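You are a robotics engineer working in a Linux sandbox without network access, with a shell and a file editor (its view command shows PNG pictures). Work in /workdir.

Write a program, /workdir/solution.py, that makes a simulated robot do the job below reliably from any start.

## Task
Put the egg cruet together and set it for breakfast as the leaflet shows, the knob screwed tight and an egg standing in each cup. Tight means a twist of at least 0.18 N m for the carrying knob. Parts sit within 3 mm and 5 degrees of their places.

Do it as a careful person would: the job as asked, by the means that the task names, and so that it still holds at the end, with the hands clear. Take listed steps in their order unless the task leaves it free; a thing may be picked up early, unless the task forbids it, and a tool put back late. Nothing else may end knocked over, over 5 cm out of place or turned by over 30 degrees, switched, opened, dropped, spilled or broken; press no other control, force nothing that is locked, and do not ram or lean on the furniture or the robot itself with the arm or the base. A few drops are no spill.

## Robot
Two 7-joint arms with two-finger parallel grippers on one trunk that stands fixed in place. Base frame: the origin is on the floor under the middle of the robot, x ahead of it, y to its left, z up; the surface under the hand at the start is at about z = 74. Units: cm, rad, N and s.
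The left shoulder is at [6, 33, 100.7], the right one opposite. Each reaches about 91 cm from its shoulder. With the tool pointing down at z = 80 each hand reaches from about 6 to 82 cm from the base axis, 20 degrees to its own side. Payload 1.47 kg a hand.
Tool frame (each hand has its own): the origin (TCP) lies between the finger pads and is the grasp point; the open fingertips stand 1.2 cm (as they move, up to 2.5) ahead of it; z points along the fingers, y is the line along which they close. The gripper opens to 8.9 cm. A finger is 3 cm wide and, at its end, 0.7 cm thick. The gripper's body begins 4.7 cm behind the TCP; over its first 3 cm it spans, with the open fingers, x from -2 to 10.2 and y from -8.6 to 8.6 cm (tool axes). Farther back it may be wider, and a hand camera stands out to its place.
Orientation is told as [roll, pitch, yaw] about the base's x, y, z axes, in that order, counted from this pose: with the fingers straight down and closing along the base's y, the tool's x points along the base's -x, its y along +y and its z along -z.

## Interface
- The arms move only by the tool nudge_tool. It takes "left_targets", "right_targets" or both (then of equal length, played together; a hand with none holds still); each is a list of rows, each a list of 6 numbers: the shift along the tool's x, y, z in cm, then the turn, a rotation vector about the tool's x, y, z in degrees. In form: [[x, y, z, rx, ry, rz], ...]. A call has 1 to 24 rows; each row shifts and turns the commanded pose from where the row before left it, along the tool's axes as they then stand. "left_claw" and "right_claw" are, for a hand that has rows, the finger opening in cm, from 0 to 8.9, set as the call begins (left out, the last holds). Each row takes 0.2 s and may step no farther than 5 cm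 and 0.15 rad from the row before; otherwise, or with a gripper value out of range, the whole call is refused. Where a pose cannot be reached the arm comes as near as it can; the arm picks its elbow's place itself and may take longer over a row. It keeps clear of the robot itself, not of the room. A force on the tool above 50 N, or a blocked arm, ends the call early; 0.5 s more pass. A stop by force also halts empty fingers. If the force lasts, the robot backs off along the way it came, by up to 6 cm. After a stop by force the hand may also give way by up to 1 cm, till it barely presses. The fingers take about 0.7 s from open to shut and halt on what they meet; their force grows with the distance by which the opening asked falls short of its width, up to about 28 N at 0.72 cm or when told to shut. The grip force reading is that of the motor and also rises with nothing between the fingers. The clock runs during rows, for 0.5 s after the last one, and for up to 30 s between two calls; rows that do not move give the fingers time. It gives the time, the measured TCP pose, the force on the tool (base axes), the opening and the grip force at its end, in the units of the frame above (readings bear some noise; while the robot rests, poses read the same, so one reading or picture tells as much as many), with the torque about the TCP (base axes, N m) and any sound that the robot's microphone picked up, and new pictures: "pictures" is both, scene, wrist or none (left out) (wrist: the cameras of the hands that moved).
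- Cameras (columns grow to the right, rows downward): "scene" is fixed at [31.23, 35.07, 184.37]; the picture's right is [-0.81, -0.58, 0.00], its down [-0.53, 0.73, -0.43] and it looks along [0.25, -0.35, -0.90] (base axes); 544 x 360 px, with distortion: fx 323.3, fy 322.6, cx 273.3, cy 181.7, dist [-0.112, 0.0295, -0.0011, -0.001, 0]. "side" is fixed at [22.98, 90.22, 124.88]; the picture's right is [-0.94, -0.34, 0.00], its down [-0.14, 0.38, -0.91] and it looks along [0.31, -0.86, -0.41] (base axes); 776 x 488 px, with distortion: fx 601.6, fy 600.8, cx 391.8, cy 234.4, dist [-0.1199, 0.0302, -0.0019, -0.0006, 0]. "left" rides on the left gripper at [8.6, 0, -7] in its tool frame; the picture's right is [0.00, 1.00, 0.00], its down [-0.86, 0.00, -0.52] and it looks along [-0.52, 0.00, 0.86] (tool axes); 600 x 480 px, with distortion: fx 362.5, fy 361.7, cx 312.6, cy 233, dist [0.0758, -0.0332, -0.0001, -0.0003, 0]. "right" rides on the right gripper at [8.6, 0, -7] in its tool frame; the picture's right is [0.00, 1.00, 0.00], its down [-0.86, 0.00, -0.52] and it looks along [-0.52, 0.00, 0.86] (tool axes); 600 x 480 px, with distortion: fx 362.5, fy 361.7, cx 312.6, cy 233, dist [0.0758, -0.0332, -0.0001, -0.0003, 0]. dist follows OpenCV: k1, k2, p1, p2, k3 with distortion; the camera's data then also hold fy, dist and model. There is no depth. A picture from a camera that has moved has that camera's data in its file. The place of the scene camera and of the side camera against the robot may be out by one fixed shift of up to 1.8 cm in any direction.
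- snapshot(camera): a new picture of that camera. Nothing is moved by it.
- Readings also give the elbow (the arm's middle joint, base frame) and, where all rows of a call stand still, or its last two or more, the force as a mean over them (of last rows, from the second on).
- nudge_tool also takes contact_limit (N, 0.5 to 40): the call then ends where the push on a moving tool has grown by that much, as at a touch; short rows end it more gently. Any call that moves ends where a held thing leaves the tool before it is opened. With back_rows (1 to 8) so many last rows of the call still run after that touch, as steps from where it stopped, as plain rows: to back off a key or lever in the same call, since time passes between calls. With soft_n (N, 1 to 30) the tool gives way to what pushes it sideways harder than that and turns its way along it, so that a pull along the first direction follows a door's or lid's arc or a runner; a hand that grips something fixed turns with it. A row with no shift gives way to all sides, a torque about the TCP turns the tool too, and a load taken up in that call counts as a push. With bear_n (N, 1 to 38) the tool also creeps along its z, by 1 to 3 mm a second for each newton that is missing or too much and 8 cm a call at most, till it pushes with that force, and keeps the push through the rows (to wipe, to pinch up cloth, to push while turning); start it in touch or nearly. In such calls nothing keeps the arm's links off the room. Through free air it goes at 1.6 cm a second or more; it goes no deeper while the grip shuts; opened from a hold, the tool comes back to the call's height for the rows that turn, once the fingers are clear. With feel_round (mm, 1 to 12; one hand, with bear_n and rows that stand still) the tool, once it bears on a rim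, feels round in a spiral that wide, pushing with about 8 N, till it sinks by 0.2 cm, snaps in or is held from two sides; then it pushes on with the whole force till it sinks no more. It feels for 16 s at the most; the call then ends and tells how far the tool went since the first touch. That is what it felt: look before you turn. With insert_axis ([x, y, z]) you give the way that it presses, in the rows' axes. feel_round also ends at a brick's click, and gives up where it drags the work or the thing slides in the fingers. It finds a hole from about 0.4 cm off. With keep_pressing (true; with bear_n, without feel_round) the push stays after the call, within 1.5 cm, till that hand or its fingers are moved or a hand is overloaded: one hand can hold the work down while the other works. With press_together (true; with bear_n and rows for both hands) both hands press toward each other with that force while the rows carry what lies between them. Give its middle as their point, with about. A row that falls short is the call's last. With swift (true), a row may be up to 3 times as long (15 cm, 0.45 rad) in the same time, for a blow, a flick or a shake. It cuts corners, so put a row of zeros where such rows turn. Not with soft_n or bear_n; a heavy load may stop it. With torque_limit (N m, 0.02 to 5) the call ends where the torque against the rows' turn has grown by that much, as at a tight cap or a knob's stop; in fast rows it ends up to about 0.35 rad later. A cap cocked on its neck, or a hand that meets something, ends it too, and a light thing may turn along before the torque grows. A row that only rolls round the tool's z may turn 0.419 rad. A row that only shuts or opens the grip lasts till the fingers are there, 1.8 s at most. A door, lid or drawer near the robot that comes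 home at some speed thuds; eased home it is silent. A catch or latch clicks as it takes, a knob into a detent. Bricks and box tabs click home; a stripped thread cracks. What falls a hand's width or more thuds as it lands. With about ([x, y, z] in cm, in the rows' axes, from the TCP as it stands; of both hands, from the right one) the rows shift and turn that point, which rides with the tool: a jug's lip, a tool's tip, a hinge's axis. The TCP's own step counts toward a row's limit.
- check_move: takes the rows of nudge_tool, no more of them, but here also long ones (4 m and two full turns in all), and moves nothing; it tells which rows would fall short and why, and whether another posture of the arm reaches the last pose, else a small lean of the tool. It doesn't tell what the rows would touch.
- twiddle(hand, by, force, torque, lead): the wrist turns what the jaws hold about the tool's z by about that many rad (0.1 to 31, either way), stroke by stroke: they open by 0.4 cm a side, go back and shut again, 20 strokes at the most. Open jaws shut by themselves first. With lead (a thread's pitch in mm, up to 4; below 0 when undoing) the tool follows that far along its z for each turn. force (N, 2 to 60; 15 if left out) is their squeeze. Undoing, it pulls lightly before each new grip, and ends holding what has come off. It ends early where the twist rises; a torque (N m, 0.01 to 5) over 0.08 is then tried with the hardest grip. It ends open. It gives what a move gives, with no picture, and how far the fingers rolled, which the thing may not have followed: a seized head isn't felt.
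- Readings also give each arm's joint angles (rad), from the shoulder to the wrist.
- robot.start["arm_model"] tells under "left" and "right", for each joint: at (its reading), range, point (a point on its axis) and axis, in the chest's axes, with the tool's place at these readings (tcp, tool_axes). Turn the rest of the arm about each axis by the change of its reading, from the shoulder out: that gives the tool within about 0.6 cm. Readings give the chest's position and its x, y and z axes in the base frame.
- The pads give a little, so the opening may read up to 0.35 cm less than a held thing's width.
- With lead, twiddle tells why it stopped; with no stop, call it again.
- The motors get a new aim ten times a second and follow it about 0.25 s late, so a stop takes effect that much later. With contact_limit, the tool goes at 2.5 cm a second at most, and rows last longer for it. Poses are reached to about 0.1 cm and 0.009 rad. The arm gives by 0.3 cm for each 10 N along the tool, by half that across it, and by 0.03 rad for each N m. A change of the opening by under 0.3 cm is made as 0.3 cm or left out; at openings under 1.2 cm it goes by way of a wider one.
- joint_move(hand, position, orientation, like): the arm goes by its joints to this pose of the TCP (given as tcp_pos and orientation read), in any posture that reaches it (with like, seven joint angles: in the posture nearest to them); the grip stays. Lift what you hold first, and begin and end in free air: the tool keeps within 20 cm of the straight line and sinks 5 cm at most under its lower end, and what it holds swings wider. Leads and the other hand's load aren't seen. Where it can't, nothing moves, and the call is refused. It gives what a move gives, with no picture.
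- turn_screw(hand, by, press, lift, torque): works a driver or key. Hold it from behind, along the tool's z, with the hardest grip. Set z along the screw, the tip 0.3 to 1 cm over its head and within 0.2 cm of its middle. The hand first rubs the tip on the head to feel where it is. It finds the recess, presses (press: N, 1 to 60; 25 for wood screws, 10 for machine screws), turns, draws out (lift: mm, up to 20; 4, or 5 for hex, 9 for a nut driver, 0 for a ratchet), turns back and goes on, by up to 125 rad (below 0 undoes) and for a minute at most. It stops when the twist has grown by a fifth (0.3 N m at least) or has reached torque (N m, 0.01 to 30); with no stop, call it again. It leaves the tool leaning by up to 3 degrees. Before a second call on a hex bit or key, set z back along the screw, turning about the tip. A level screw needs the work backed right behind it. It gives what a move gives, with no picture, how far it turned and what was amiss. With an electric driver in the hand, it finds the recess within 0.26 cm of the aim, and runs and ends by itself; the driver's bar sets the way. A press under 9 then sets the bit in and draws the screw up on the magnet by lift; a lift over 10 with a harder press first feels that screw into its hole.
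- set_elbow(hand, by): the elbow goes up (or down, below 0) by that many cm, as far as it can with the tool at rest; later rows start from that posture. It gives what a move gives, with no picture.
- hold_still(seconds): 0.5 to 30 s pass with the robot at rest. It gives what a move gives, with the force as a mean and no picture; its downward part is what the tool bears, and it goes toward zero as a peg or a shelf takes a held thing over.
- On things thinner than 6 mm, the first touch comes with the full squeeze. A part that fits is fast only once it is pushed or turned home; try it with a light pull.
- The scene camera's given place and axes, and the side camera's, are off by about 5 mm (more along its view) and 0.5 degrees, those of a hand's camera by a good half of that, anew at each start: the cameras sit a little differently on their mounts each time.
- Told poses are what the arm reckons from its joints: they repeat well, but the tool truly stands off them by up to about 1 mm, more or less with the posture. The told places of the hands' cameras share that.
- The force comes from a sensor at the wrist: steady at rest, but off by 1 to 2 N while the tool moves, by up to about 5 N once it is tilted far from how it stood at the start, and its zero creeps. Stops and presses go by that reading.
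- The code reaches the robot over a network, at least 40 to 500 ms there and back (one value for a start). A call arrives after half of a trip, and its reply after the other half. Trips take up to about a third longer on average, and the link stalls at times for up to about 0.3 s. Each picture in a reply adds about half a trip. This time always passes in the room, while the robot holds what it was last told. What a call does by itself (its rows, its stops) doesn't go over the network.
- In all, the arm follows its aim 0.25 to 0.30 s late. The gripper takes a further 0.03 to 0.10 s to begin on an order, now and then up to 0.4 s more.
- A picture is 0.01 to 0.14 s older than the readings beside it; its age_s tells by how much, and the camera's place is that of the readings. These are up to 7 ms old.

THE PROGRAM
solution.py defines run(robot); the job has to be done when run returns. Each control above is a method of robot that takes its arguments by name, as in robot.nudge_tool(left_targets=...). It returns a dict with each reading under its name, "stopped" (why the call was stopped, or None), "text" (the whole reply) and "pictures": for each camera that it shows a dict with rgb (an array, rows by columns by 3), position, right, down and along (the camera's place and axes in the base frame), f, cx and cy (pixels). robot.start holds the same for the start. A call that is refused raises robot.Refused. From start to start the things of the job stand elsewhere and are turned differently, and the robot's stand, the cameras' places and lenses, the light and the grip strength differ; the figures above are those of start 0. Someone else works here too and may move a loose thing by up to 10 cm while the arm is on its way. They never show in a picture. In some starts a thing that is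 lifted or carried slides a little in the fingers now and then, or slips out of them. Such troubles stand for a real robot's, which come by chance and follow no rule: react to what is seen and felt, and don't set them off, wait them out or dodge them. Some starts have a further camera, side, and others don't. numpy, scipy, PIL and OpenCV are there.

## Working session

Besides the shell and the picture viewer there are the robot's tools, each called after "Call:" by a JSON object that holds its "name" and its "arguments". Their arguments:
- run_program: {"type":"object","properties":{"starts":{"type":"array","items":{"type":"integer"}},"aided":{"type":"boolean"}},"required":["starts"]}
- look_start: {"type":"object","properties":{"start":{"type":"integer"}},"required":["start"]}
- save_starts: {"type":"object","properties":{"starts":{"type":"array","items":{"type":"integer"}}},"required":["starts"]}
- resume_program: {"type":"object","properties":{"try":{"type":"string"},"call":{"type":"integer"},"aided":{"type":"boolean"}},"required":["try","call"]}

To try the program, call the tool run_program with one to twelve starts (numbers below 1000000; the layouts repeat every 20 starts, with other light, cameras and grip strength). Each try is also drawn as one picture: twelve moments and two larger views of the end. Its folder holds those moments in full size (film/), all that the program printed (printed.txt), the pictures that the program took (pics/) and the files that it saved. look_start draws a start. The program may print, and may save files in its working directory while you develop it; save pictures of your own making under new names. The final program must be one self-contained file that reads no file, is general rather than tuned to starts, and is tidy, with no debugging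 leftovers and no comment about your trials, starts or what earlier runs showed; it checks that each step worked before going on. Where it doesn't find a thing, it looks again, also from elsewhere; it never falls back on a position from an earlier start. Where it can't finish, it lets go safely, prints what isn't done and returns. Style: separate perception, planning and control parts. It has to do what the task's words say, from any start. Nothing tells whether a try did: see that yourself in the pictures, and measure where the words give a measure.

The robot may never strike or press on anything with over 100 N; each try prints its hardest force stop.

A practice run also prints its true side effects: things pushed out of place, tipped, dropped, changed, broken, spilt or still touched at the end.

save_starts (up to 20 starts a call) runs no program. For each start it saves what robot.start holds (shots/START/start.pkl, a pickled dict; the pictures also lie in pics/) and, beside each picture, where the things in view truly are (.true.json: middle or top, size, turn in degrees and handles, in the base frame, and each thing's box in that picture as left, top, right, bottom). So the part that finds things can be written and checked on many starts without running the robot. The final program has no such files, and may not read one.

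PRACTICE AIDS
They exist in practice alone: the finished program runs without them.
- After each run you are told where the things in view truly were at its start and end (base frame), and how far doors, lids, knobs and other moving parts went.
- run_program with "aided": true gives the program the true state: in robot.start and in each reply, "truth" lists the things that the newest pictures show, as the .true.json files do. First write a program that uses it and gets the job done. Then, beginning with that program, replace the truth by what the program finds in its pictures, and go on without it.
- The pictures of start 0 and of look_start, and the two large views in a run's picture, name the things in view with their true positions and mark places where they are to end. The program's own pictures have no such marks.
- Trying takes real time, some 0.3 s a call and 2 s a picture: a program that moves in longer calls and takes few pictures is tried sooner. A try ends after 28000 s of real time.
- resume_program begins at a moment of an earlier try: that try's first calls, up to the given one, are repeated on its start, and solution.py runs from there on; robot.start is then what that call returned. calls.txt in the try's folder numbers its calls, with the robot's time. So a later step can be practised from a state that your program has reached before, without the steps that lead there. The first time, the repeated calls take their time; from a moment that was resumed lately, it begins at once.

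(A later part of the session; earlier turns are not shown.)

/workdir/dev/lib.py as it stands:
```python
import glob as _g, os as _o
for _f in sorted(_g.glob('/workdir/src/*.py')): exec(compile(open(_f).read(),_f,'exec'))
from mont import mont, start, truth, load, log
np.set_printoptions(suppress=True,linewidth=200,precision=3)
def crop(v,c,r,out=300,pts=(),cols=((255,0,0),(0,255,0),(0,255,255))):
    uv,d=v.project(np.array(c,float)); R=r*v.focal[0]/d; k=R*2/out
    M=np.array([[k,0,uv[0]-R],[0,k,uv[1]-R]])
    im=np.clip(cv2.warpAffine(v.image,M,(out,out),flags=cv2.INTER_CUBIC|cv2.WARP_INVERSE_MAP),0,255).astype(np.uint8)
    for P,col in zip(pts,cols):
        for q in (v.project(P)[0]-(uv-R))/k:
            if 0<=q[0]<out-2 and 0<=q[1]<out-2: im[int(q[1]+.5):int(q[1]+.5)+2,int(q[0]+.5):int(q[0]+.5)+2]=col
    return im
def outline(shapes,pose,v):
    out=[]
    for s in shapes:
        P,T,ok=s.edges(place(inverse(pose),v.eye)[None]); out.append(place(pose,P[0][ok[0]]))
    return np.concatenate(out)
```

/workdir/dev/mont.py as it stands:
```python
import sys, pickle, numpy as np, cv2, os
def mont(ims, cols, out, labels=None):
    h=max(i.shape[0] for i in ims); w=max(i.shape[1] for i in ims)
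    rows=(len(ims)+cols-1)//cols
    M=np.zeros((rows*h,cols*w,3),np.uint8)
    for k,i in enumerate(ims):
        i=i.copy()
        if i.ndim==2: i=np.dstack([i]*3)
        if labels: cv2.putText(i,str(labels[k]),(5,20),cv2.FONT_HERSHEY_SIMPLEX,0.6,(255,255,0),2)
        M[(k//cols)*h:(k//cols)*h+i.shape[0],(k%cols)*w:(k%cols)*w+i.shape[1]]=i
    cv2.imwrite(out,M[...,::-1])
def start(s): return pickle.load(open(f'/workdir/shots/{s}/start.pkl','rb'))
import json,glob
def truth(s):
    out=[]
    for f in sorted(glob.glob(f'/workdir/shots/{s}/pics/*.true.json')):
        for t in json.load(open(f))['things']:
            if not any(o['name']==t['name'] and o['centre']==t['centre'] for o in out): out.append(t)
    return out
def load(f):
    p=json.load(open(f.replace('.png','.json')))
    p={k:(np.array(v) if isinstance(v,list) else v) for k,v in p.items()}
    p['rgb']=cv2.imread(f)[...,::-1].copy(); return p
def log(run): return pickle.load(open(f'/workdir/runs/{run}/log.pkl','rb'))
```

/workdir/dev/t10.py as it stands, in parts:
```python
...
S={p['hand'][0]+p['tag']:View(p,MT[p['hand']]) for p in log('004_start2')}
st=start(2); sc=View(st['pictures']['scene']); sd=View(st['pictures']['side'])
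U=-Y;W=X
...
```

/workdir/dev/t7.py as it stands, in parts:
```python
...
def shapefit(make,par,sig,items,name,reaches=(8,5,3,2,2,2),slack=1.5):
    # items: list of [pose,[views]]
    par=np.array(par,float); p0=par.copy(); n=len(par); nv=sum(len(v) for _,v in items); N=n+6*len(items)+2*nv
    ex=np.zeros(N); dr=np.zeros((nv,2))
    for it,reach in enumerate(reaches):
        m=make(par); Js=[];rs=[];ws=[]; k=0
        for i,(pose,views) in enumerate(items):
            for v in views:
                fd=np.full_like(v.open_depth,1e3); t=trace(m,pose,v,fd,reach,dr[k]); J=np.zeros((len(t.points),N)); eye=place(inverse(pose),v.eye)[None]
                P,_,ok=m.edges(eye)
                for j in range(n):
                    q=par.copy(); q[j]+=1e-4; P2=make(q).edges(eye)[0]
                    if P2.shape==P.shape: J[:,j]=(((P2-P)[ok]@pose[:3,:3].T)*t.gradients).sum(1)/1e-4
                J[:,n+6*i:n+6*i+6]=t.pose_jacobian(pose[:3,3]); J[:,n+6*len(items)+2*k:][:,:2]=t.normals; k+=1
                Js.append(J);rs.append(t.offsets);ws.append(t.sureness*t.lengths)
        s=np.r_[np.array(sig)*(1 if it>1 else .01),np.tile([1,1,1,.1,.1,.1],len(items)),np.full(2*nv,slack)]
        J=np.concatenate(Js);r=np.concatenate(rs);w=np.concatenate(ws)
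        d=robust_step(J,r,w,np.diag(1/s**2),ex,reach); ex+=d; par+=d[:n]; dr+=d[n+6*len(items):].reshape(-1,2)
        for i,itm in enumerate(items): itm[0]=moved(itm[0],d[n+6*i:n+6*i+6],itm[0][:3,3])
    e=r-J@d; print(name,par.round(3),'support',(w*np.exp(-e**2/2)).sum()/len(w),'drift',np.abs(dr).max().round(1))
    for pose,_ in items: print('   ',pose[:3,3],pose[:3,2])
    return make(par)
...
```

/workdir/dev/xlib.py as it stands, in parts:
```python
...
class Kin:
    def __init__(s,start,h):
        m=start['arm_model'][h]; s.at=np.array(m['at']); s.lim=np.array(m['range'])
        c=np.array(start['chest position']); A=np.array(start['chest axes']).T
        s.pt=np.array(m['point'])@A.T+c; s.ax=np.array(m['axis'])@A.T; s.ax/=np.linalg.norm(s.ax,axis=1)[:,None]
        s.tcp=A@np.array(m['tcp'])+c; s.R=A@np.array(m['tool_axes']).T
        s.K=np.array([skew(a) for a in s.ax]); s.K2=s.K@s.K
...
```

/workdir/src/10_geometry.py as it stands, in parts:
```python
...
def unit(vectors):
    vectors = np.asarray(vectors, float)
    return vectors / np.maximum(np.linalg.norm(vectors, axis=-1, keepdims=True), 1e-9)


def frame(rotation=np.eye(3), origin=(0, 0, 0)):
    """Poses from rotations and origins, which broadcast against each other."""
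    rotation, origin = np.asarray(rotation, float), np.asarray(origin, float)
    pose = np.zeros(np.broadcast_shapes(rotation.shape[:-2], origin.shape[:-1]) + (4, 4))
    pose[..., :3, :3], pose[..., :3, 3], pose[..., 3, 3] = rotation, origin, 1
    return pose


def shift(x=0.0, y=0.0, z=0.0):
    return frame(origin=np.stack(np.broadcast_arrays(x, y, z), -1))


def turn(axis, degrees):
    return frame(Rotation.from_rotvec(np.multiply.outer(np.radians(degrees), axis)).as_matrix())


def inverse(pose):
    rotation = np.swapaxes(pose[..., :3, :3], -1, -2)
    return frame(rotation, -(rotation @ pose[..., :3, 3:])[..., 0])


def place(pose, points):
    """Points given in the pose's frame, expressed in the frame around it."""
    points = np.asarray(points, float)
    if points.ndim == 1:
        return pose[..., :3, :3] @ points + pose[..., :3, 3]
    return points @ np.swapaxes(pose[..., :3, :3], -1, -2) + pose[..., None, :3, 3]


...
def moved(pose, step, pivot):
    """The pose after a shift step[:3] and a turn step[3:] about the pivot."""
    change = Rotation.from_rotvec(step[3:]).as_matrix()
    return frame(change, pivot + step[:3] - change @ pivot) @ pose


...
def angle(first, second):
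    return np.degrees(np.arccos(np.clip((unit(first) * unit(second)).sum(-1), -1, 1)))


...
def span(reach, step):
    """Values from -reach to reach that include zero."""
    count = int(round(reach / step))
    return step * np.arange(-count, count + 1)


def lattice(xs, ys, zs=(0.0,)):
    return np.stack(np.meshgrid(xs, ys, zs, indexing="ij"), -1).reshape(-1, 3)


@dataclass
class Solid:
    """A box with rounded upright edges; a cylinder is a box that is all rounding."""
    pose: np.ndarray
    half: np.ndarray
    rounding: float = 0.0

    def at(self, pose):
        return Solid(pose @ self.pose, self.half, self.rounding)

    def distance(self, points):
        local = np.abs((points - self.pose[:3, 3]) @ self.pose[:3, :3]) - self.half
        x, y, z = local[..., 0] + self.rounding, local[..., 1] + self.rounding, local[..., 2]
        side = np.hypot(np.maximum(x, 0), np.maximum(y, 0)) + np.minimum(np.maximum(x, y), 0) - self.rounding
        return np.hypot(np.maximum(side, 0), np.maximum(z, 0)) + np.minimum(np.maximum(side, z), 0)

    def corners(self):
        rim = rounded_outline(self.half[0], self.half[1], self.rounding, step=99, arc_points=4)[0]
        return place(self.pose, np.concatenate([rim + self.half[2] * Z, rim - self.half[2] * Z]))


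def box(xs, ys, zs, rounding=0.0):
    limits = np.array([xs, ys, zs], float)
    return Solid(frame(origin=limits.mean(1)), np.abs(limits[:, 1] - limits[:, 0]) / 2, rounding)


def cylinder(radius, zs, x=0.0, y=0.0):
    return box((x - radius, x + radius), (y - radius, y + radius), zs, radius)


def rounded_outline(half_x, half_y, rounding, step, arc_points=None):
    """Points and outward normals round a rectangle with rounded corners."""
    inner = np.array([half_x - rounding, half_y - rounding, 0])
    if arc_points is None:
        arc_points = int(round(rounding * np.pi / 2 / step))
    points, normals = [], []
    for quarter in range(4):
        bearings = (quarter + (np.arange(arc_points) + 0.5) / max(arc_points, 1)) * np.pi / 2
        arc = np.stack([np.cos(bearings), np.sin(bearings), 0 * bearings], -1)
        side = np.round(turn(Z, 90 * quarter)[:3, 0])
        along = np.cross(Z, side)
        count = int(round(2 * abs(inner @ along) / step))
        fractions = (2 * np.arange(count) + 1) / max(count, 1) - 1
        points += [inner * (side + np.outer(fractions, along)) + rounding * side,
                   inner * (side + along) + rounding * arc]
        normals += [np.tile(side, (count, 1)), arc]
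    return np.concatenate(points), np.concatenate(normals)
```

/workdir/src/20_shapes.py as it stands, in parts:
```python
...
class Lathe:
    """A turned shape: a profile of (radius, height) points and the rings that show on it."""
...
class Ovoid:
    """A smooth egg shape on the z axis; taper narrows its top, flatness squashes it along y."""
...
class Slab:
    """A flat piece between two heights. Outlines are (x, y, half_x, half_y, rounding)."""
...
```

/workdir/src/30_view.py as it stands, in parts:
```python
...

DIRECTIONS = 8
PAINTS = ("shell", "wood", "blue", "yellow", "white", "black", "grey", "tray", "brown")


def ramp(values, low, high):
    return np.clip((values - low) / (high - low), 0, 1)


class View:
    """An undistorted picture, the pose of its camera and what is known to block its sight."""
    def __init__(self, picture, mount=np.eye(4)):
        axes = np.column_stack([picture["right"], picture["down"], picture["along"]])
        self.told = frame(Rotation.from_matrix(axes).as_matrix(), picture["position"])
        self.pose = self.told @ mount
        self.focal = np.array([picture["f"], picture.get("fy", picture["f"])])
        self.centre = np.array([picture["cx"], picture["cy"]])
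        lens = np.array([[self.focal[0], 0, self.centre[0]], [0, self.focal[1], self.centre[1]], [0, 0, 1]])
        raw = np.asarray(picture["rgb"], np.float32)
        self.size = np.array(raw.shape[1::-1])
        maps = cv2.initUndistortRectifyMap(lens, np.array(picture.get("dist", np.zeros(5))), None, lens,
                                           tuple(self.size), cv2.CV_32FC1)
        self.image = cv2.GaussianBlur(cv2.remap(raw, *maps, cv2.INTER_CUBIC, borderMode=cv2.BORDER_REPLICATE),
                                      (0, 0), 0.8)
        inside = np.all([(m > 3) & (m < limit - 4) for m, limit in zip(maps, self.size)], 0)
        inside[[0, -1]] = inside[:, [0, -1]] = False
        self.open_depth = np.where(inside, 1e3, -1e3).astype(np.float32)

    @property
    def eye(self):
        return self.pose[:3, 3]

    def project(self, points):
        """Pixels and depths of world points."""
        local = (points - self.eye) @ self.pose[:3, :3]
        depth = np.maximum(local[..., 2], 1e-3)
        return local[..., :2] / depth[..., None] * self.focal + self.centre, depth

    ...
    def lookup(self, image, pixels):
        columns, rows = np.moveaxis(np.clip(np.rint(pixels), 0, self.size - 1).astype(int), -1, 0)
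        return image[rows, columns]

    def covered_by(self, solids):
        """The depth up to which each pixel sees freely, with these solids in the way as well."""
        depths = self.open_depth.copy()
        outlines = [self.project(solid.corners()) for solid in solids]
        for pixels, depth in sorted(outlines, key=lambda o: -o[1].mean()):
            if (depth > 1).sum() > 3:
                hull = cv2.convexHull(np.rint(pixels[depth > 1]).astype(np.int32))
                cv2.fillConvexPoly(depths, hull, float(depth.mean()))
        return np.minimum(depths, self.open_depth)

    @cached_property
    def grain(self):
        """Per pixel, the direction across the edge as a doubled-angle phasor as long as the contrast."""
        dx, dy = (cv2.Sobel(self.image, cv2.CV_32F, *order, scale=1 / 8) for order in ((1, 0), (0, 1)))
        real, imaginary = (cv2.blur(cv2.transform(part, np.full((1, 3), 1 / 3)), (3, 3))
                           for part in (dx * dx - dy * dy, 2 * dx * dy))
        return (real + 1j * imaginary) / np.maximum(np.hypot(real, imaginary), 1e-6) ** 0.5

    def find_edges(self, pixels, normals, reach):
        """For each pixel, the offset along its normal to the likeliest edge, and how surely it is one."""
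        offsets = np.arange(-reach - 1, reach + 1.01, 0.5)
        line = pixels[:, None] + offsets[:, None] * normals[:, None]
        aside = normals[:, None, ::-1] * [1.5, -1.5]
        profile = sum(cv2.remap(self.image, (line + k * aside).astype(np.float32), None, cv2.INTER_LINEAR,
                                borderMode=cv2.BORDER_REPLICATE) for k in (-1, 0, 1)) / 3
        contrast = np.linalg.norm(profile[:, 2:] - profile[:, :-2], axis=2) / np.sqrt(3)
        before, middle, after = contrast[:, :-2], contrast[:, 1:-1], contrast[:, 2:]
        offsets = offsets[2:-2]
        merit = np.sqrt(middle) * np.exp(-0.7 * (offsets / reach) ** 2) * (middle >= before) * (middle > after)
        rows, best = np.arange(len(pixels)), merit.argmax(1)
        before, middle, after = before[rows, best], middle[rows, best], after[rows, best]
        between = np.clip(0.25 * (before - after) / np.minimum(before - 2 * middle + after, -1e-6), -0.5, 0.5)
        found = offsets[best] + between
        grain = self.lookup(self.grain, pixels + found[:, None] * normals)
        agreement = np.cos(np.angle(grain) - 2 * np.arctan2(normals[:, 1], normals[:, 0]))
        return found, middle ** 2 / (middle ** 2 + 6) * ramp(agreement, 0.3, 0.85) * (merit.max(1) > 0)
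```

View /workdir/tmp/m.png

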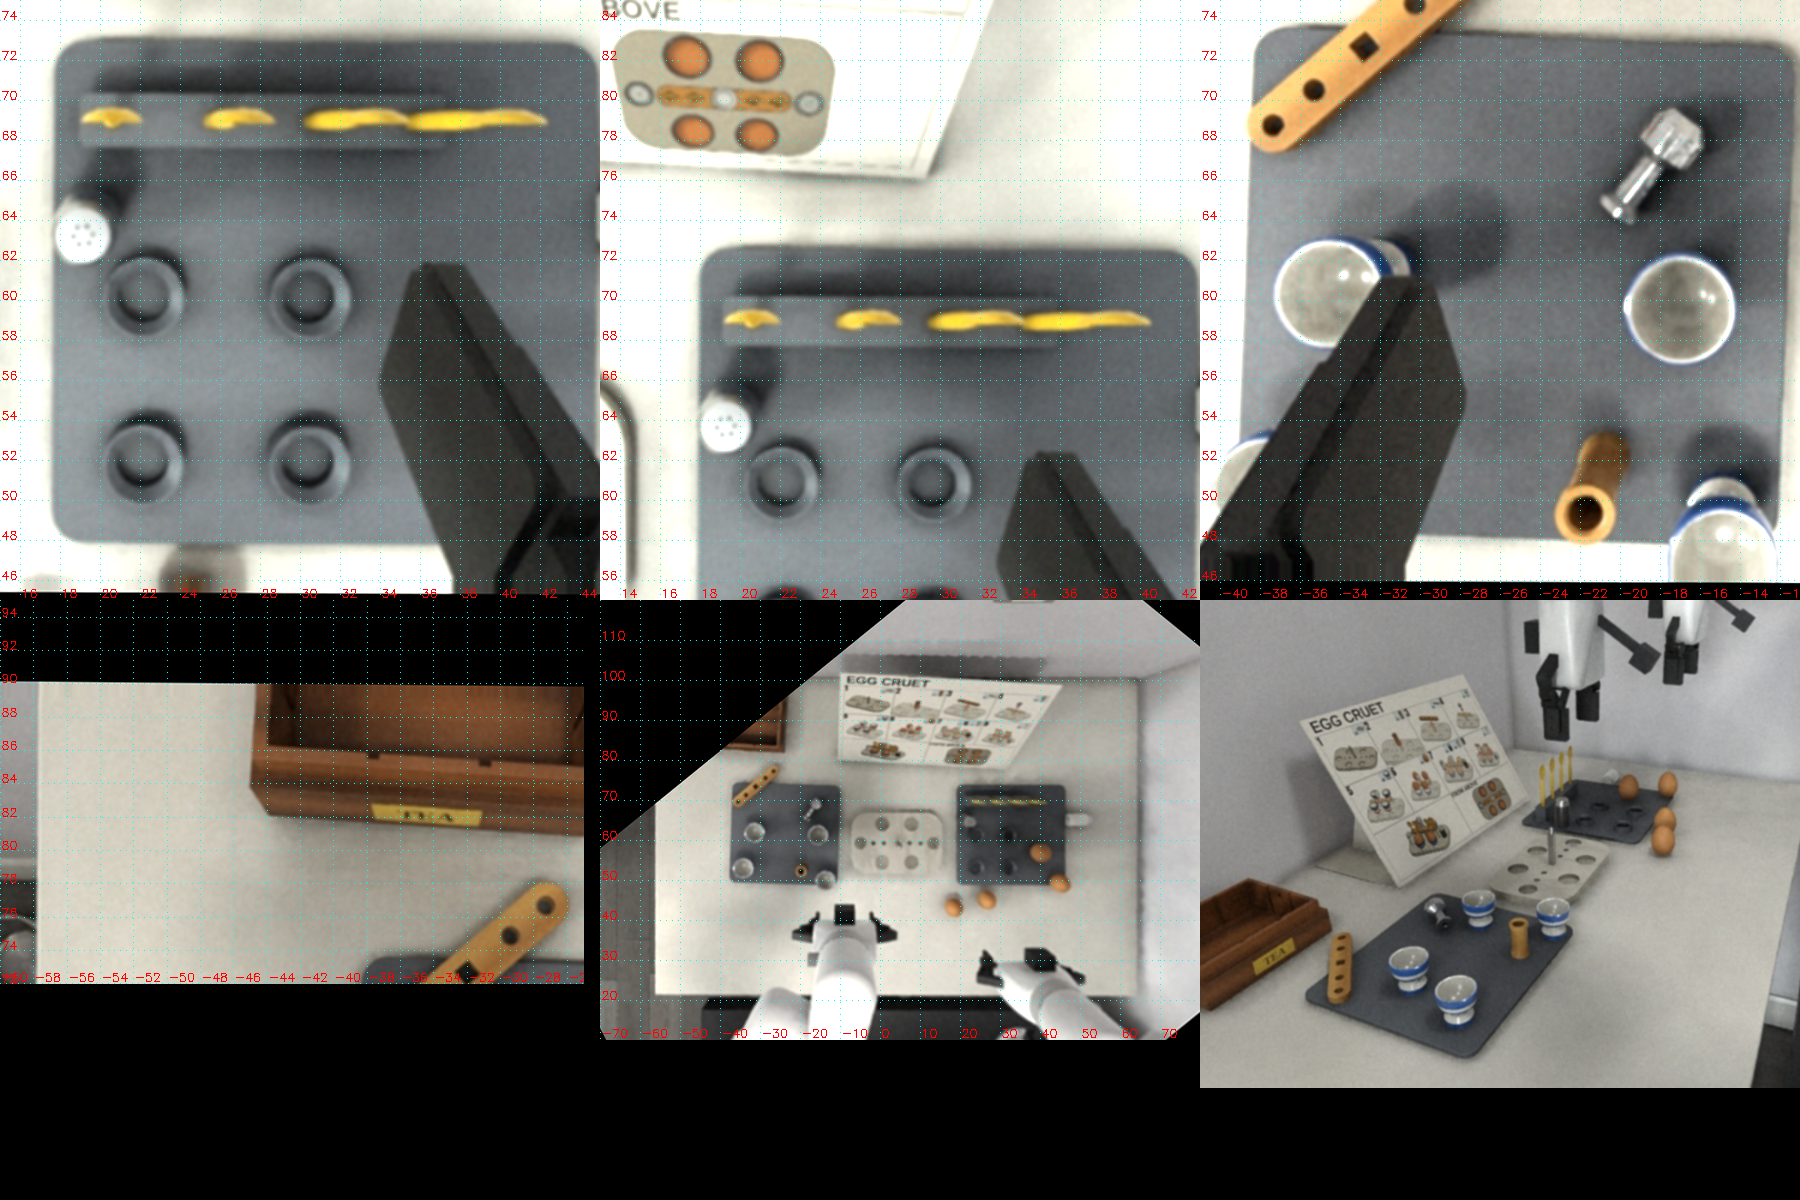

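```bash
cd /workdir/src
python - <<'E'
s=open('10_geometry.py').read()
a=s.index('@dataclass\nclass Solid'); b=s.index('def rounded_outline')
s=s[:a]+'''@dataclass
class Solids:
    """A set of boxes with rounded upright edges; a cylinder is a box that is all rounding."""
    poses: np.ndarray
    halves: np.ndarray
    roundings: np.ndarray

    def __add__(self, other):
        return Solids(np.concatenate([self.poses, other.poses]), np.concatenate([self.halves, other.halves]),
                      np.concatenate([self.roundings, other.roundings]))

    def __getitem__(self, chosen):
        return Solids(self.poses[chosen], self.halves[chosen], self.roundings[chosen])

    def at(self, pose):
        return Solids(pose @ self.poses, self.halves, self.roundings)

    def grown(self, margin):
        return Solids(self.poses, self.halves + margin, np.maximum(self.roundings + margin, 0))

    def to_local(self, points):
        return (points - self.poses[:, None, :3, 3]) @ self.poses[:, :3, :3]

    def local_distances(self, local):
        beyond, rounding = np.abs(local) - self.halves[:, None], self.roundings[:, None]
        x, y, z = beyond[..., 0] + rounding, beyond[..., 1] + rounding, beyond[..., 2]
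        side = np.sqrt(np.maximum(x, 0) ** 2 + np.maximum(y, 0) ** 2) + np.minimum(np.maximum(x, y), 0) - rounding
        return np.sqrt(np.maximum(side, 0) ** 2 + np.maximum(z, 0) ** 2) + np.minimum(np.maximum(side, z), 0)

    def distances(self, points):
        """The signed distance of each solid (rows) to each point (columns)."""
        return self.local_distances(self.to_local(np.reshape(points, (-1, 3))))

    def clearance(self, centres, radii, limit=3.0):
        """For each row of spheres, its least distance to any solid, up to the limit."""
        middles = centres.mean(1)
        extents = (np.linalg.norm(centres - middles[:, None], axis=2) + radii).max(1)
        least = np.full(len(centres), limit)
        for index, near in enumerate(self.distances(middles) < extents + limit):
            if near.any():
                gaps = self[[index]].distances(centres[near]).reshape(near.sum(), -1) - radii
                least[near] = np.minimum(least[near], gaps.min(1))
        return least

    def block(self, points, eye):
        """Which of the points are hidden from the eye."""
        start = self.to_local(points)
        way = self.to_local(eye[None]) - start + 1e-9
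        first, second = (-self.halves[:, None] - start) / way, (self.halves[:, None] - start) / way
        enter = np.maximum(np.minimum(first, second).max(2), 0.25 / np.linalg.norm(eye - points, axis=1))
        leave = np.minimum(np.maximum(first, second).min(2), 1)
        inside = self.local_distances(start + way * ((enter + leave) / 2)[..., None]) < 0
        return ((enter < leave) & inside).any(0)


NOTHING = Solids(np.zeros((0, 4, 4)), np.zeros((0, 3)), np.zeros(0))


def box(xs, ys, zs, rounding=0.0):
    limits = np.array([xs, ys, zs], float)
    return Solids(frame(origin=[limits.mean(1)]), np.abs(np.diff(limits)).T / 2, np.array([rounding]))


def cylinder(radius, zs, x=0.0, y=0.0):
    return box((x - radius, x + radius), (y - radius, y + radius), zs, radius)


'''+s[b:]
s=s.replace('def rounded_outline(half_x, half_y, rounding, step, arc_points=None):','def rounded_outline(half_x, half_y, rounding, step):').replace('''    if arc_points is None:
        arc_points = int''','''    arc_points = int''')
open('10_geometry.py','w').write(s)

s=open('30_view.py').read()
a=s.index('    def covered_by'); b=s.index('    @cached_property\n    def grain')
s=s[:a]+'''    def sees(self, points, blockers=NOTHING):
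        pixels, depth = self.project(points)
        return (depth > 1) & self.lookup(self.valid, pixels) & ~(self.hand + blockers).block(points, self.eye)

'''+s[b:]
s=s.replace('''        inside = np.all([(m > 3) & (m < limit - 4) for m, limit in zip(maps, self.size)], 0)
        inside[[0, -1]] = inside[:, [0, -1]] = False
        self.open_depth = np.where(inside, 1e3, -1e3).astype(np.float32)
''','''        self.valid = np.all([(m > 3) & (m < limit - 4) for m, limit in zip(maps, self.size)], 0)
        self.valid[[0, -1]] = self.valid[:, [0, -1]] = False
        self.hand = NOTHING
''')
s=s.replace('''DIRECTIONS = 8
PAINTS = ("shell", "wood", "blue", "yellow", "white", "black", "grey", "tray", "brown")
''','''DIRECTIONS = 8
''')
s=s.replace('''    def find_edges(self''','''    @cached_property
    def cues(self):
        """Maps, from 0 to 255, of edges in each direction and of each paint."""
        contrast, bearing = np.abs(self.grain) ** 2, np.angle(self.grain)
        strength = contrast / (contrast + 10)
        edges = [strength * ramp(np.cos(bearing - np.float32(2 * np.pi * k / DIRECTIONS)), 0.45, 0.9)
                 for k in range(DIRECTIONS)]
        edges = [cv2.blur(cv2.dilate(edge, np.ones((3, 3))), (3, 3)) for edge in edges]
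        return (255 * np.array(edges + self.paints()) * self.valid).astype(np.uint8)

    def paints(self):
        sample = self.image[::6, ::6].reshape(-1, 3) + 1
        neutral = sample[sample.max(1) < 1.5 * sample.min(1)]
        white = np.median(neutral[neutral.sum(1) >= np.percentile(neutral.sum(1), 70)], axis=0)
        red, green, blue = np.moveaxis((self.image + 4) / (white + 4), 2, 0)
        warmth, redness, light = np.log(red / blue), np.log(red / green), (red + green + blue) / 3
        plain = 1 - ramp(np.abs(warmth), 0.3, 0.5)
        maps = {"tan": ramp(warmth, 0.35, 0.6) * ramp(redness, 0.12, 0.22),
                "brown": ramp(warmth, 0.3, 0.55) * ramp(redness, 0.25, 0.4),
                "yellow": ramp(np.log(green / blue), 0.4, 0.7) * (1 - ramp(redness, 0.25, 0.35)),
                "blue": ramp(-warmth, 0.3, 0.6),
                "white": plain * ramp(light, 0.25, 0.5),
                "dark": plain * (1 - ramp(light, 0.5, 0.7)),
                "black": plain * (1 - ramp(light, 0.3, 0.55)),
                "plain": plain}
        return [maps[name] for name in PAINTS]

    def find_edges(self''')
open('30_view.py','w').write(s)
E
cat > 22_models.py <<'E'
PAINTS = ("tan", "brown", "yellow", "blue", "white", "dark", "black", "plain")


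def band(paint, radius, height, slope=0.0):
    """Spots of paint round a turned shape, as rows of point, normal and paint number."""
    radial = turn(Z, np.arange(0, 360, 30))[:, :3, 0]
    return np.column_stack([radius * radial + height * Z, unit(radial + slope * Z), np.full(12, PAINTS.index(paint))])


def patch(paint, points, normal):
    return np.column_stack([points, np.tile(normal, (len(points), 1)), np.full(len(points), PAINTS.index(paint))])


def disc(paint, radius, height, normal):
    return patch(paint, band(paint, radius, height)[::2, :3], normal)


@dataclass(eq=False)
class Model:
    """A kind of thing. Its z runs from foot to top; rests are the tilts at which it can lie on a flat top."""
    name: str
    shapes: list
    spots: list
    solids: Solids
    height: float = 0.0
    rests: tuple = (0,)
    turned: bool = False

    def edges(self, eyes):
        return [np.concatenate(parts, 1) for parts in zip(*(shape.edges(eyes) for shape in self.shapes))]

    def paint(self, eyes):
        """The spots of paint, their paint numbers and, for each eye, which of them face it."""
        spots = np.concatenate(self.spots)
        facing = (unit(eyes[:, None] - spots[:, :3]) * spots[:, 3:6]).sum(-1) > 0.35
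        return spots[:, :3], spots[:, 6].astype(int), facing

    @cached_property
    def hull(self):
        """Points all over the surface."""
        return self.edges(100 * unit(lattice((-1, 0.1, 1), (-1, 0.1, 1), (-0.8, 0.1, 0.8))))[0].reshape(-1, 3)

    def centre(self, pose):
        return place(pose, self.height / 2 * Z)

    def lowest(self, pose):
        return place(pose, self.hull)[..., 2].min(-1)

    def resting(self, tilts, step=15):
        """Poses on the plane z = 0 with the middle over the origin, at every heading that makes a difference."""
        poses = np.concatenate([
            turn(Z, np.arange(0, 1 if self.turned and tilt % 180 == 0 else 360, step))
            @ turn(Y, tilt) @ shift(z=-self.height / 2) for tilt in tilts])
        return shift(z=-self.lowest(poses)) @ poses


def pot(name, paint):
    return Model(name, [Lathe([(1.45, 0), (1.45, 4.52), (1.38, 4.55), (1.38, 5.25), (1.14, 5.6)],
                              rings=[(1.45, 0), (1.45, 4.53), (1.14, 5.6)])],
                 [band(paint, 1.45, height) for height in (0.6, 1.7, 2.8, 3.9)]
                 + [disc(paint, 0.8, 0, -Z), disc("plain", 0.7, 5.6, Z)],
                 cylinder(1.45, (0, 5.6)), 5.6, (0, 90, 180), True)


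SALT, PEPPER = pot("salt pot", "white"), pot("pepper pot", "black")
COLUMN = Model("column",
               [Lathe([(1.2, 0), (1.2, 0.5), (1.08, 1.0), (1.08, 3.9), (1.2, 4.4), (1.2, 4.9)],
                      rings=[(1.2, 0), (1.2, 4.9), (0.8, 0), (0.8, 4.9)], step=0.25)],
               [band("tan", 1.1, height) for height in (0.6, 1.8, 3.1, 4.3)]
               + [disc("tan", 1.0, 0, -Z), disc("tan", 1.0, 4.9, Z)],
               cylinder(1.2, (0, 4.9)), 4.9, (0, 90), True)
KNOB = Model("knob",
             [Lathe([(1.02, 0), (1.02, 0.35), (0.65, 0.7), (0.52, 3.1), (1.4, 3.75), (1.4, 5.2), (0.86, 5.82)],
                    rings=[(1.02, 0), (1.4, 3.75), (0.86, 5.82)], step=0.25)],
             [band("plain", 0.6, 2.0), band("plain", 1.4, 4.5), disc("plain", 0.5, 5.8, Z), disc("plain", 0.7, 0, -Z)],
             cylinder(1.02, (0, 0.7)) + cylinder(0.65, (0.7, 3.2)) + cylinder(1.42, (3.2, 5.82)),
             5.82, (0, 84, 180), True)
CUP = Model("cup",
            [Lathe([(1.71, 0), (1.71, 0.76), (1.15, 1.22), (1.2, 1.57), (1.87, 2.3), (2.18, 2.9), (2.36, 3.6),
                    (2.45, 4.4)],
                   rings=[(1.71, 0), (1.71, 0.68), (1.8, 2.2), (2.1, 2.74), (2.31, 3.38), (2.45, 4.4)])],
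            [band("blue", 1.71, 0.4), band("blue", 2.0, 2.5, -0.5), band("blue", 2.4, 3.9, -0.1),
             disc("white", 1.4, 4.3, Z), disc("white", 1.0, 0, -Z)],
            cylinder(1.71, (0, 2.1)) + cylinder(2.2, (2.1, 2.9)) + cylinder(2.45, (2.9, 4.4)), 4.4, (0, 79, 180), True)
EGG = Model("egg", [Ovoid(2.145, 0, 5.7, taper=0.1, count=60)],
            [band("tan", *ring) for ring in ((1.0, 0.3, -3), (1.9, 1.3, -0.5), (2.15, 2.6, 0), (1.8, 4.1, 0.5),
                                             (1.0, 5.3, 2))],
            cylinder(1.55, (0, 5.7)) + cylinder(1.95, (0.7, 4.7)) + cylinder(2.15, (1.4, 3.8)), 5.7, (0, 88), True)

SPOON_HOLES = (-3.2, 3.2, -5.8, 5.8)
BAR = Model("spoon bar",
            [Slab(0, 1, [(0, 0, 1.3, 7.1, 1.3)], [(0, 0, 0.57, 0.57, 0)] + [(0, y, 0.53, 0.53, 0.53) for y in SPOON_HOLES])],
            [patch("tan", lattice((-0.6, 0.6), (-4.5, -2, -1.2, 1.2, 2, 4.5), (z,)), normal)
             for z, normal in ((1, Z), (0, -Z))]
            + [patch("tan", lattice((1.3 * side,), span(5, 2), (0.5,)), side * X) for side in (-1, 1)],
            box((-1.3, 1.3), (-7.1, 7.1), (0, 1), 1.3), 1.0, (0, 90))
SPOON = Model("spoon",
              [Lathe([(0.2, 0), (0.34, 0.2), (0.34, 7.25), (0.24, 8.65)], rings=[(0.2, 0)]),
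               Ovoid(1.03, 8.65, 11.7, flatness=0.34, count=36)],
              [band("yellow", 0.1, height) for height in (3.5, 5.5, 7.5)]
              + [band("yellow", 0.2, 9.7), band("yellow", 0.2, 10.7), disc("yellow", 0.1, 11, Z)],
              cylinder(0.34, (0, 8.65)) + box((-1.03, 1.03), (-0.35, 0.35), (8.65, 11.7), 0.35), 11.7)

CUP_SEATS = [(4.7, -3.6), (4.7, 3.6), (-4.7, -3.6), (-4.7, 3.6)]
POT_SEATS = {SALT: 9.0, PEPPER: -9.0}
BASE_THICKNESS, POST_HEIGHT, STUD_HEIGHT = 1.7, 5.85, 6.9
BASE_SLAB = box((-7.8, 7.8), (-11.5, 11.5), (-BASE_THICKNESS, 0), 4.0)
POST = box((-0.5, 0.5), (-0.5, 0.5), (0, POST_HEIGHT)) + cylinder(0.3, (POST_HEIGHT, STUD_HEIGHT))
BASE = Model("base",
             [Slab(-0.6, 0, holes=[(x, y, 1.75, 1.75, 1.75) for x, y in CUP_SEATS]
                   + [(0, y, 1.5, 1.5, 1.5) for y in POT_SEATS.values()], step=0.35),
              Slab(-0.6, 0, holes=[(0, y, 0.485, 0.485, 0.485) for y in SPOON_HOLES], step=0.2)],
             [patch("white", lattice((-2.5, 2.5), (-7.5, -1.5, 1.5, 7.5)), Z)], BASE_SLAB + POST)

TABLE = Model("table", [Slab(-0.1, 0, [(0, 0, 40, 60, 0)], step=2.0)],
              [patch("white", lattice((-36, -25, 0), (-56, 56)), Z)], box((-40, 40), (-60, 60), (-10, 0)))
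WALLS = box((-140, 60), (-80, -60), (-70, 200)) + box((40, 60), (-80, 160), (-70, 200))
TRAY_HEIGHT = 0.9
TRAY = Model("tray", [Slab(0, TRAY_HEIGHT, [(0, 0, 12.6, 13.6, 1.5)], step=1.0)],
             [patch("dark", lattice((-11.8, 11.8), span(12, 4), (TRAY_HEIGHT,)), Z),
              patch("dark", lattice(span(8, 4), (-12.8, 12.8), (TRAY_HEIGHT,)), Z)],
             box((-12.6, 12.6), (-13.6, 13.6), (0, TRAY_HEIGHT), 1.5))
RINGS = [(x, y) for x in (-0.3, -8.5) for y in (9.2, 1.0)]
RACK = box((7.2, 9.8), (-4.3, 12.3), (0, 3.7))
RACK_HOLES = [(8.5, y) for y in (10.75, 6.25, 1.75, -2.75)]
TRAY_FITTINGS = sum((cylinder(2.0, (0, 1.8), x, y) for x, y in RINGS), RACK)
LEAFLET_LEAN = turn(Y, -60)
LEAFLET = Model("leaflet", [Slab(-0.1, 0, [(14.85, 0, 14.85, 21, 0)], step=1.0)],
                [patch("white", lattice((0.5, 29), span(20, 4)), Z)], box((0, 29.7), (-21, 21), (-8, 0)))
TEA_BOX = Model("tea box", [Slab(0, 6.0, [(0, 0, 7.0, 10.0, 0)], step=1.0)],
                [patch("brown", lattice((-6.4, 0, 6.4), (-9.4, -4, 4, 9.4), (6.0,)), Z),
                 patch("brown", lattice((-7.0,), (-9, -6, 6, 9), (1, 4)), -X)],
                box((-7.0, 7.0), (-10.0, 10.0), (0, 6.0)))


E
cat > 32_fit.py <<'E'
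@dataclass
class Trace:
    """A model's visible edge points in one view, set against the edges of the picture."""
    points: np.ndarray
    normals: np.ndarray
    gradients: np.ndarray
    offsets: np.ndarray
    lengths: np.ndarray
    sureness: np.ndarray
    in_sight: float

    def jacobian(self, pivot):
        """How the offsets answer to a shift and to a turn about the pivot."""
        return np.hstack([self.gradients, np.cross(self.points - pivot, self.gradients)])


def trace(model, pose, view, blockers, reach, drift=(0, 0)):
    points, tangents, shows = (part[0] for part in model.edges(place(inverse(pose), view.eye)[None]))
    points, tangents = place(pose, points[shows]), tangents[shows] @ pose[:3, :3].T
    clear = view.sees(points, blockers)
    if clear.sum() < 8:
        return None
    points, tangents = points[clear], tangents[clear]
    pixels, depth = view.project(points)
    along = view.project(points + 0.01 * tangents)[0] - pixels
    normals = unit(along[:, ::-1] * [1, -1])
    gradients = np.column_stack([normals * view.focal, -((pixels - view.centre) * normals).sum(1)])
    offsets, sureness = view.find_edges(pixels + drift, normals, reach)
    lengths = np.minimum(np.linalg.norm(along, axis=1) * depth / (0.01 * view.focal[0]), 1)
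    return Trace(points, normals, gradients / depth[:, None] @ view.pose[:3, :3].T,
                 offsets, lengths, sureness, clear.mean())


def robust_step(jacobian, offsets, weights, prior, excess, reach):
    """Least squares that gives up on stray edges; prior is an information matrix, excess the way from its mean."""
    step = np.zeros(jacobian.shape[1])
    for scale in np.geomspace(reach, max(0.3 * reach, 0.9), 5):
        trust = 0.5 * weights / (1 + ((offsets - jacobian @ step) / scale) ** 2) ** 2
        step = np.linalg.solve(jacobian.T @ (jacobian * trust[:, None]) + prior,
                               jacobian.T @ (trust * offsets) - prior @ excess)
    return step


@dataclass
class Fit:
    """A pose with the share of its outline that lies on edges and of its paint that is right.

    Sight counts the views that had it in sight, each by the share of the outline it could see.
    """
    pose: np.ndarray
    outline: float = 0.0
    paint: float = 0.0
    sight: float = 0.0

    @property
    def quality(self):
        return self.outline * (0.3 + 0.7 * self.paint) * min(1.0, 0.5 + self.sight)


FREE = (1.0, 1.0, 1.0, 0.3, 0.3, 0.3)
LEVEL = (1.0, 1.0, 0.05, 0.002, 0.002, 0.1)


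def fit(model, pose, views, blockers=NOTHING, spread=FREE, axes=np.eye(3), reaches=(6, 4, 3, 2)):
    """Pull a pose onto the edges in the views; spread says how far it may go, along and about the axes.

    Each view but the last may be a pixel or so off, so the result agrees best with the last one.
    """
    slack = np.repeat([1.2] * (len(views) - 1) + [0.3], 2)
    prior = np.diag(np.concatenate([np.zeros(6), slack ** -2]))
    basis = np.kron(np.eye(2), axes)
    prior[:6, :6] = basis @ np.diag(np.array(spread) ** -2.0) @ basis.T
    excess = np.zeros(len(prior))
    for reach in reaches:
        pivot = model.centre(pose)
        traces = {k: t for k, view in enumerate(views)
                  if (t := trace(model, pose, view, blockers, reach, excess[6 + 2 * k:8 + 2 * k]))}
        if not traces:
            return Fit(pose)
        jacobian = np.vstack([np.hstack([t.jacobian(pivot), np.kron(np.eye(len(views))[k], t.normals)])
                              for k, t in traces.items()])
        offsets, lengths, sureness = (np.concatenate([getattr(t, name) for t in traces.values()])
                                      for name in ("offsets", "lengths", "sureness"))
        step = robust_step(jacobian, offsets, lengths * sureness, prior, excess, reach)
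        excess += step
        pose = moved(pose, step[:6], pivot)
    on_edge = sureness * np.exp(-0.5 * ((offsets - jacobian @ step) / 1.1) ** 2)
    return Fit(pose, np.average(on_edge, weights=lengths), paint_agreement(model, pose, views, blockers),
               sum(t.in_sight for t in traces.values()))


def paint_agreement(model, pose, views, blockers):
    values = []
    for view in views:
        spots, paints, facing = model.paint(place(inverse(pose), view.eye)[None])
        spots = place(pose, spots)
        shows = facing[0] & view.sees(spots, blockers)
        columns, rows = np.rint(view.project(spots[shows])[0]).clip(0, view.size - 1).astype(int).T
        values += list(view.cues[DIRECTIONS + paints[shows], rows, columns] / 255)
    return np.mean(values) if values else 0.5


def spread_picks(weights, count):
    """For each row of weights, so many indices spread evenly over its weight."""
    sums = np.cumsum(weights + 1e-9, axis=1)
    marks = (np.arange(count) + 0.5) / count * sums[:, -1:]
    return (sums[:, None] < marks[..., None]).sum(2)


def match(model, poses, shifts, view, edge_count=48, paint_count=12):
    """How much the view looks like the model at each pose (rows) moved by each shift (columns)."""
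    eyes = place(inverse(poses), view.eye - shifts.mean(0))
    points, tangents, shows = model.edges(eyes)
    lengths = np.linalg.norm(np.cross(tangents, unit(eyes[:, None] - points)), axis=2)
    picks = spread_picks(shows * lengths, edge_count)[..., None]
    points, tangents = np.take_along_axis(points, picks, 1), np.take_along_axis(tangents, picks, 1)
    central = shift(*shifts.mean(0)) @ poses
    along = view.project(place(central, points + 0.01 * tangents))[0] - view.project(place(central, points))[0]
    directions = np.rint(np.arctan2(-along[..., 0], along[..., 1]) * DIRECTIONS / np.pi).astype(int) % DIRECTIONS
    spots, paints, facing = model.paint(eyes)
    picks = spread_picks(facing, paint_count)
    channels = np.concatenate([directions, DIRECTIONS + paints[picks]], 1).astype(np.int32)
    lens = view.pose[:3, :3] @ np.array([[view.focal[0], 0, 0], [0, view.focal[1], 0], [*(view.centre + 0.5), 1]])
    rays = ((place(poses, np.concatenate([points, spots[picks]], 1)) - view.eye) @ lens).astype(np.float32)
    steps = (shifts @ lens).astype(np.float32)
    depth = np.maximum(rays[..., 2:] + steps[:, 2], 1)
    columns, rows = (((rays[..., k:k + 1] + steps[:, k]) / depth).clip(0, int(view.size[k]) - 1).astype(np.int32)
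                     for k in (0, 1))
    values = view.cues.ravel().take((channels[..., None] * int(view.size[1]) + rows) * int(view.size[0]) + columns)
    return values[:, :edge_count].mean(1) / 255 * (0.3 + 0.7 * values[:, edge_count:].mean(1) / 255)


def best_matches(model, poses, shifts, views, count, apart=1.0):
    """The best scores over all views with their poses; each differs from the better ones in place or direction."""
    centres = model.centre(poses).mean(0) + shifts
    total, weight = np.zeros((len(poses), len(shifts))), np.full(len(shifts), 0.15)
    for view in views:
        sees = view.sees(centres) if model.height else np.ones(len(shifts), bool)
        if sees.any():
            total[:, sees] += match(model, poses, shifts[sees], view)
            weight += sees
    scores, found = total / weight, []
    for _ in range(count):
        row, column = np.unravel_index(scores.argmax(), scores.shape)
        if scores[row, column] <= 0:
            break
        found.append((scores[row, column], shift(*shifts[column]) @ poses[row]))
        alike = angle(poses[:, :3, 2], poses[row, :3, 2]) < 40
        scores[np.ix_(alike, np.linalg.norm(shifts - shifts[column], axis=1) <= apart)] = 0
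    return found


def calibrate(views, base):
    """The correction to a hand camera's told mount, and the base's pose, from views of the base."""
    spread = np.concatenate([[1, 1, 0.15, 0.002, 0.002, 0.1], [0.4] * 3, [0.007] * 3, [0.8] * 2 * len(views)])
    excess, mount = np.zeros(len(spread)), np.eye(4)
    sights = [fit(BASE, pose, [view], POST.at(pose), LEVEL[:2] + (0.5,) + LEVEL[3:]) for view in views
              for _, pose in best_matches(BASE, base[None], lattice(span(1.6, 0.1), span(1.6, 0.1)), [view], 1)]
    targets = []
    for view, sight in zip(views, sights):
        found = trace(BASE, sight.pose, view, POST.at(sight.pose), 2) if sight.quality > 0.35 else None
        if found:
            pixels = view.project(found.points)[0] + found.offsets[:, None] * found.normals
            targets.append((view, place(inverse(sight.pose), found.points), pixels, found))
    for reach in (30, 8, 3, 2) if targets else ():
        rows, offsets = [], []
        for k, (view, local, pixels, found) in enumerate(targets):
            view.pose = view.told @ mount
            camera = -found.jacobian(view.eye) @ np.kron(np.eye(2), view.pose[:3, :3])
            rows.append(np.hstack([found.jacobian(base[:3, 3]), camera, np.kron(np.eye(len(views))[k], found.normals)]))
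            miss = pixels - view.project(place(base, local))[0] - excess[12 + 2 * k:14 + 2 * k]
            offsets.append((miss * found.normals).sum(1))
        weights = np.concatenate([found.sureness * found.lengths for *_, found in targets])
        step = robust_step(np.vstack(rows), np.concatenate(offsets), weights, np.diag(spread ** -2), excess, reach)
        excess += step
        base, mount = moved(base, step[:6], base[:3, 3]), mount @ moved(np.eye(4), step[6:12], np.zeros(3))
    return mount, base, len(targets)


E
cd /workdir/dev; cat > t11.py <<'E'
from lib import *
import time
for s in range(20):
    st=start(s); V={k:View(p) for k,p in st['pictures'].items()}
    t=time.time(); out=[]
    for k in ('left','right'):
        c=best_matches(BASE,shift(62,4,75.7)@turn(Z,span(6,3)),lattice(span(12,.3),span(15,.3)),[V[k]],1)
        f=fit(BASE,c[0][1],[V[k]],spread=LEVEL); out.append('%s %.2f %s q%.2f'%(k,c[0][0],f.pose[:3,3].round(1),f.quality))
    c=best_matches(TABLE,shift(62,4,74)[None],lattice(span(15,.4),span(20,.4)),[V['scene']],1)
    print(s,*out,'table %.2f'%c[0][0],c[0][1][:3,3],'%.1f'%(time.time()-t))
m=start(0)['arm_model']; print(m['left']['range'],m['right']['range'])
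E
python t11.py
```

```text
0 left 0.80 [63.3  1.7 75.7] q0.90 right 0.69 [63.4  2.6 75.7] q0.77 table 0.39 [66.4  3.6 74. ] 0.2
1 left 0.59 [62.6  2.6 75.7] q0.57 right 0.82 [63.6  3.2 75.7] q0.89 table 0.66 [63.6  4.  74. ] 0.2
2 left 0.81 [58.5 -2.9 75.8] q0.84 right 0.81 [58.4 -2.2 75.7] q0.92 table 0.59 [61.6 -3.6 74. ] 0.1
3 left 0.73 [63.4  2.8 75.7] q0.79 right 0.17 [ 67.9 -10.   75.7] q0.14 table 0.43 [66.4  3.6 74. ] 0.1
4 left 0.68 [63.4  2.4 75.7] q0.80 right 0.65 [63.4  2.3 75.7] q0.58 table 0.53 [65.6  3.2 74. ] 0.1
5 left 0.78 [57.8 -2.1 75.7] q0.74 right 0.80 [58.2 -2.2 75.7] q0.89 table 0.56 [61.6 -0.8 74. ] 0.1
6 left 0.81 [63.4  7.4 75.7] q0.92 right 0.67 [62.6  7.7 75.7] q0.85 table 0.32 [68.  8. 74.] 0.1
7 left 0.81 [58.6  7.3 75.7] q0.94 right 0.71 [58.5  7.  75.7] q0.90 table 0.56 [61.2  7.6 74. ] 0.1
8 left 0.81 [58.  -2.1 75.7] q0.94 right 0.34 [58.7 -2.8 75.7] q0.95 table 0.64 [58.4 -1.6 74. ] 0.1
9 left 0.77 [58.6 -2.4 75.8] q0.84 right 0.77 [58.3 -2.6 75.7] q0.84 table 0.38 [59.2 -3.2 74. ] 0.1
10 left 0.83 [58.8 12.5 75.7] q0.95 right 0.75 [58.5 12.2 75.7] q0.79 table 0.66 [61.6 13.2 74. ] 0.1
11 left 0.77 [58.2  7.7 75.6] q0.85 right 0.76 [58.5  7.6 75.7] q0.89 table 0.51 [58.4  6.8 74. ] 0.1
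12 left 0.80 [63.3  2.6 75.7] q0.85 right 0.64 [63.4  2.4 75.7] q0.69 table 0.46 [65.2  2.8 74. ] 0.1
13 left 0.80 [58.5 -2.9 75.7] q0.84 right 0.82 [58.1 -2.2 75.7] q0.91 table 0.61 [57.2 -3.6 74. ] 0.1
14 left 0.81 [58.2  2.8 75.7] q0.90 right 0.69 [58.5  2.7 75.7] q0.87 table 0.61 [58.   3.2 74. ] 0.1
15 left 0.74 [58.3 -2.9 75.7] q0.83 right 0.80 [58.5 -2.1 75.7] q0.74 table 0.61 [58.  -0.8 74. ] 0.1
16 left 0.81 [63.3  2.8 75.7] q0.80 right 0.36 [63.3  2.8 75.7] q0.96 table 0.56 [64.8  3.2 74. ] 0.1
17 left 0.79 [63.4  7.2 75.7] q0.90 right 0.74 [63.9  7.2 75.7] q0.83 table 0.64 [65.6  4.8 74. ] 0.1
18 left 0.82 [58.5 -2.7 75.6] q0.92 right 0.26 [57.9 -9.3 75.7] q0.30 table 0.50 [62.4  0.4 74. ] 0.1
19 left 0.82 [63.1  2.7 75.7] q0.94 right 0.16 [ 72.4 -10.   75.7] q0.11 table 0.67 [65.6  3.2 74. ] 0.1
[[-3.05433, 3.05433], [-2.02458, 2.05949], [-3.05433, 3.05433], [-0.05236, 3.15905], [-3.05433, 3.05433], [-1.65806, 3.10669], [-3.05433, 3.05433]] [[-3.05433, 3.05433], [-2.02458, 2.05949], [-3.05433, 3.05433], [-0.05236, 3.15905], [-3.05433, 3.05433], [-1.65806, 3.10669], [-3.05433, 3.05433]]
```

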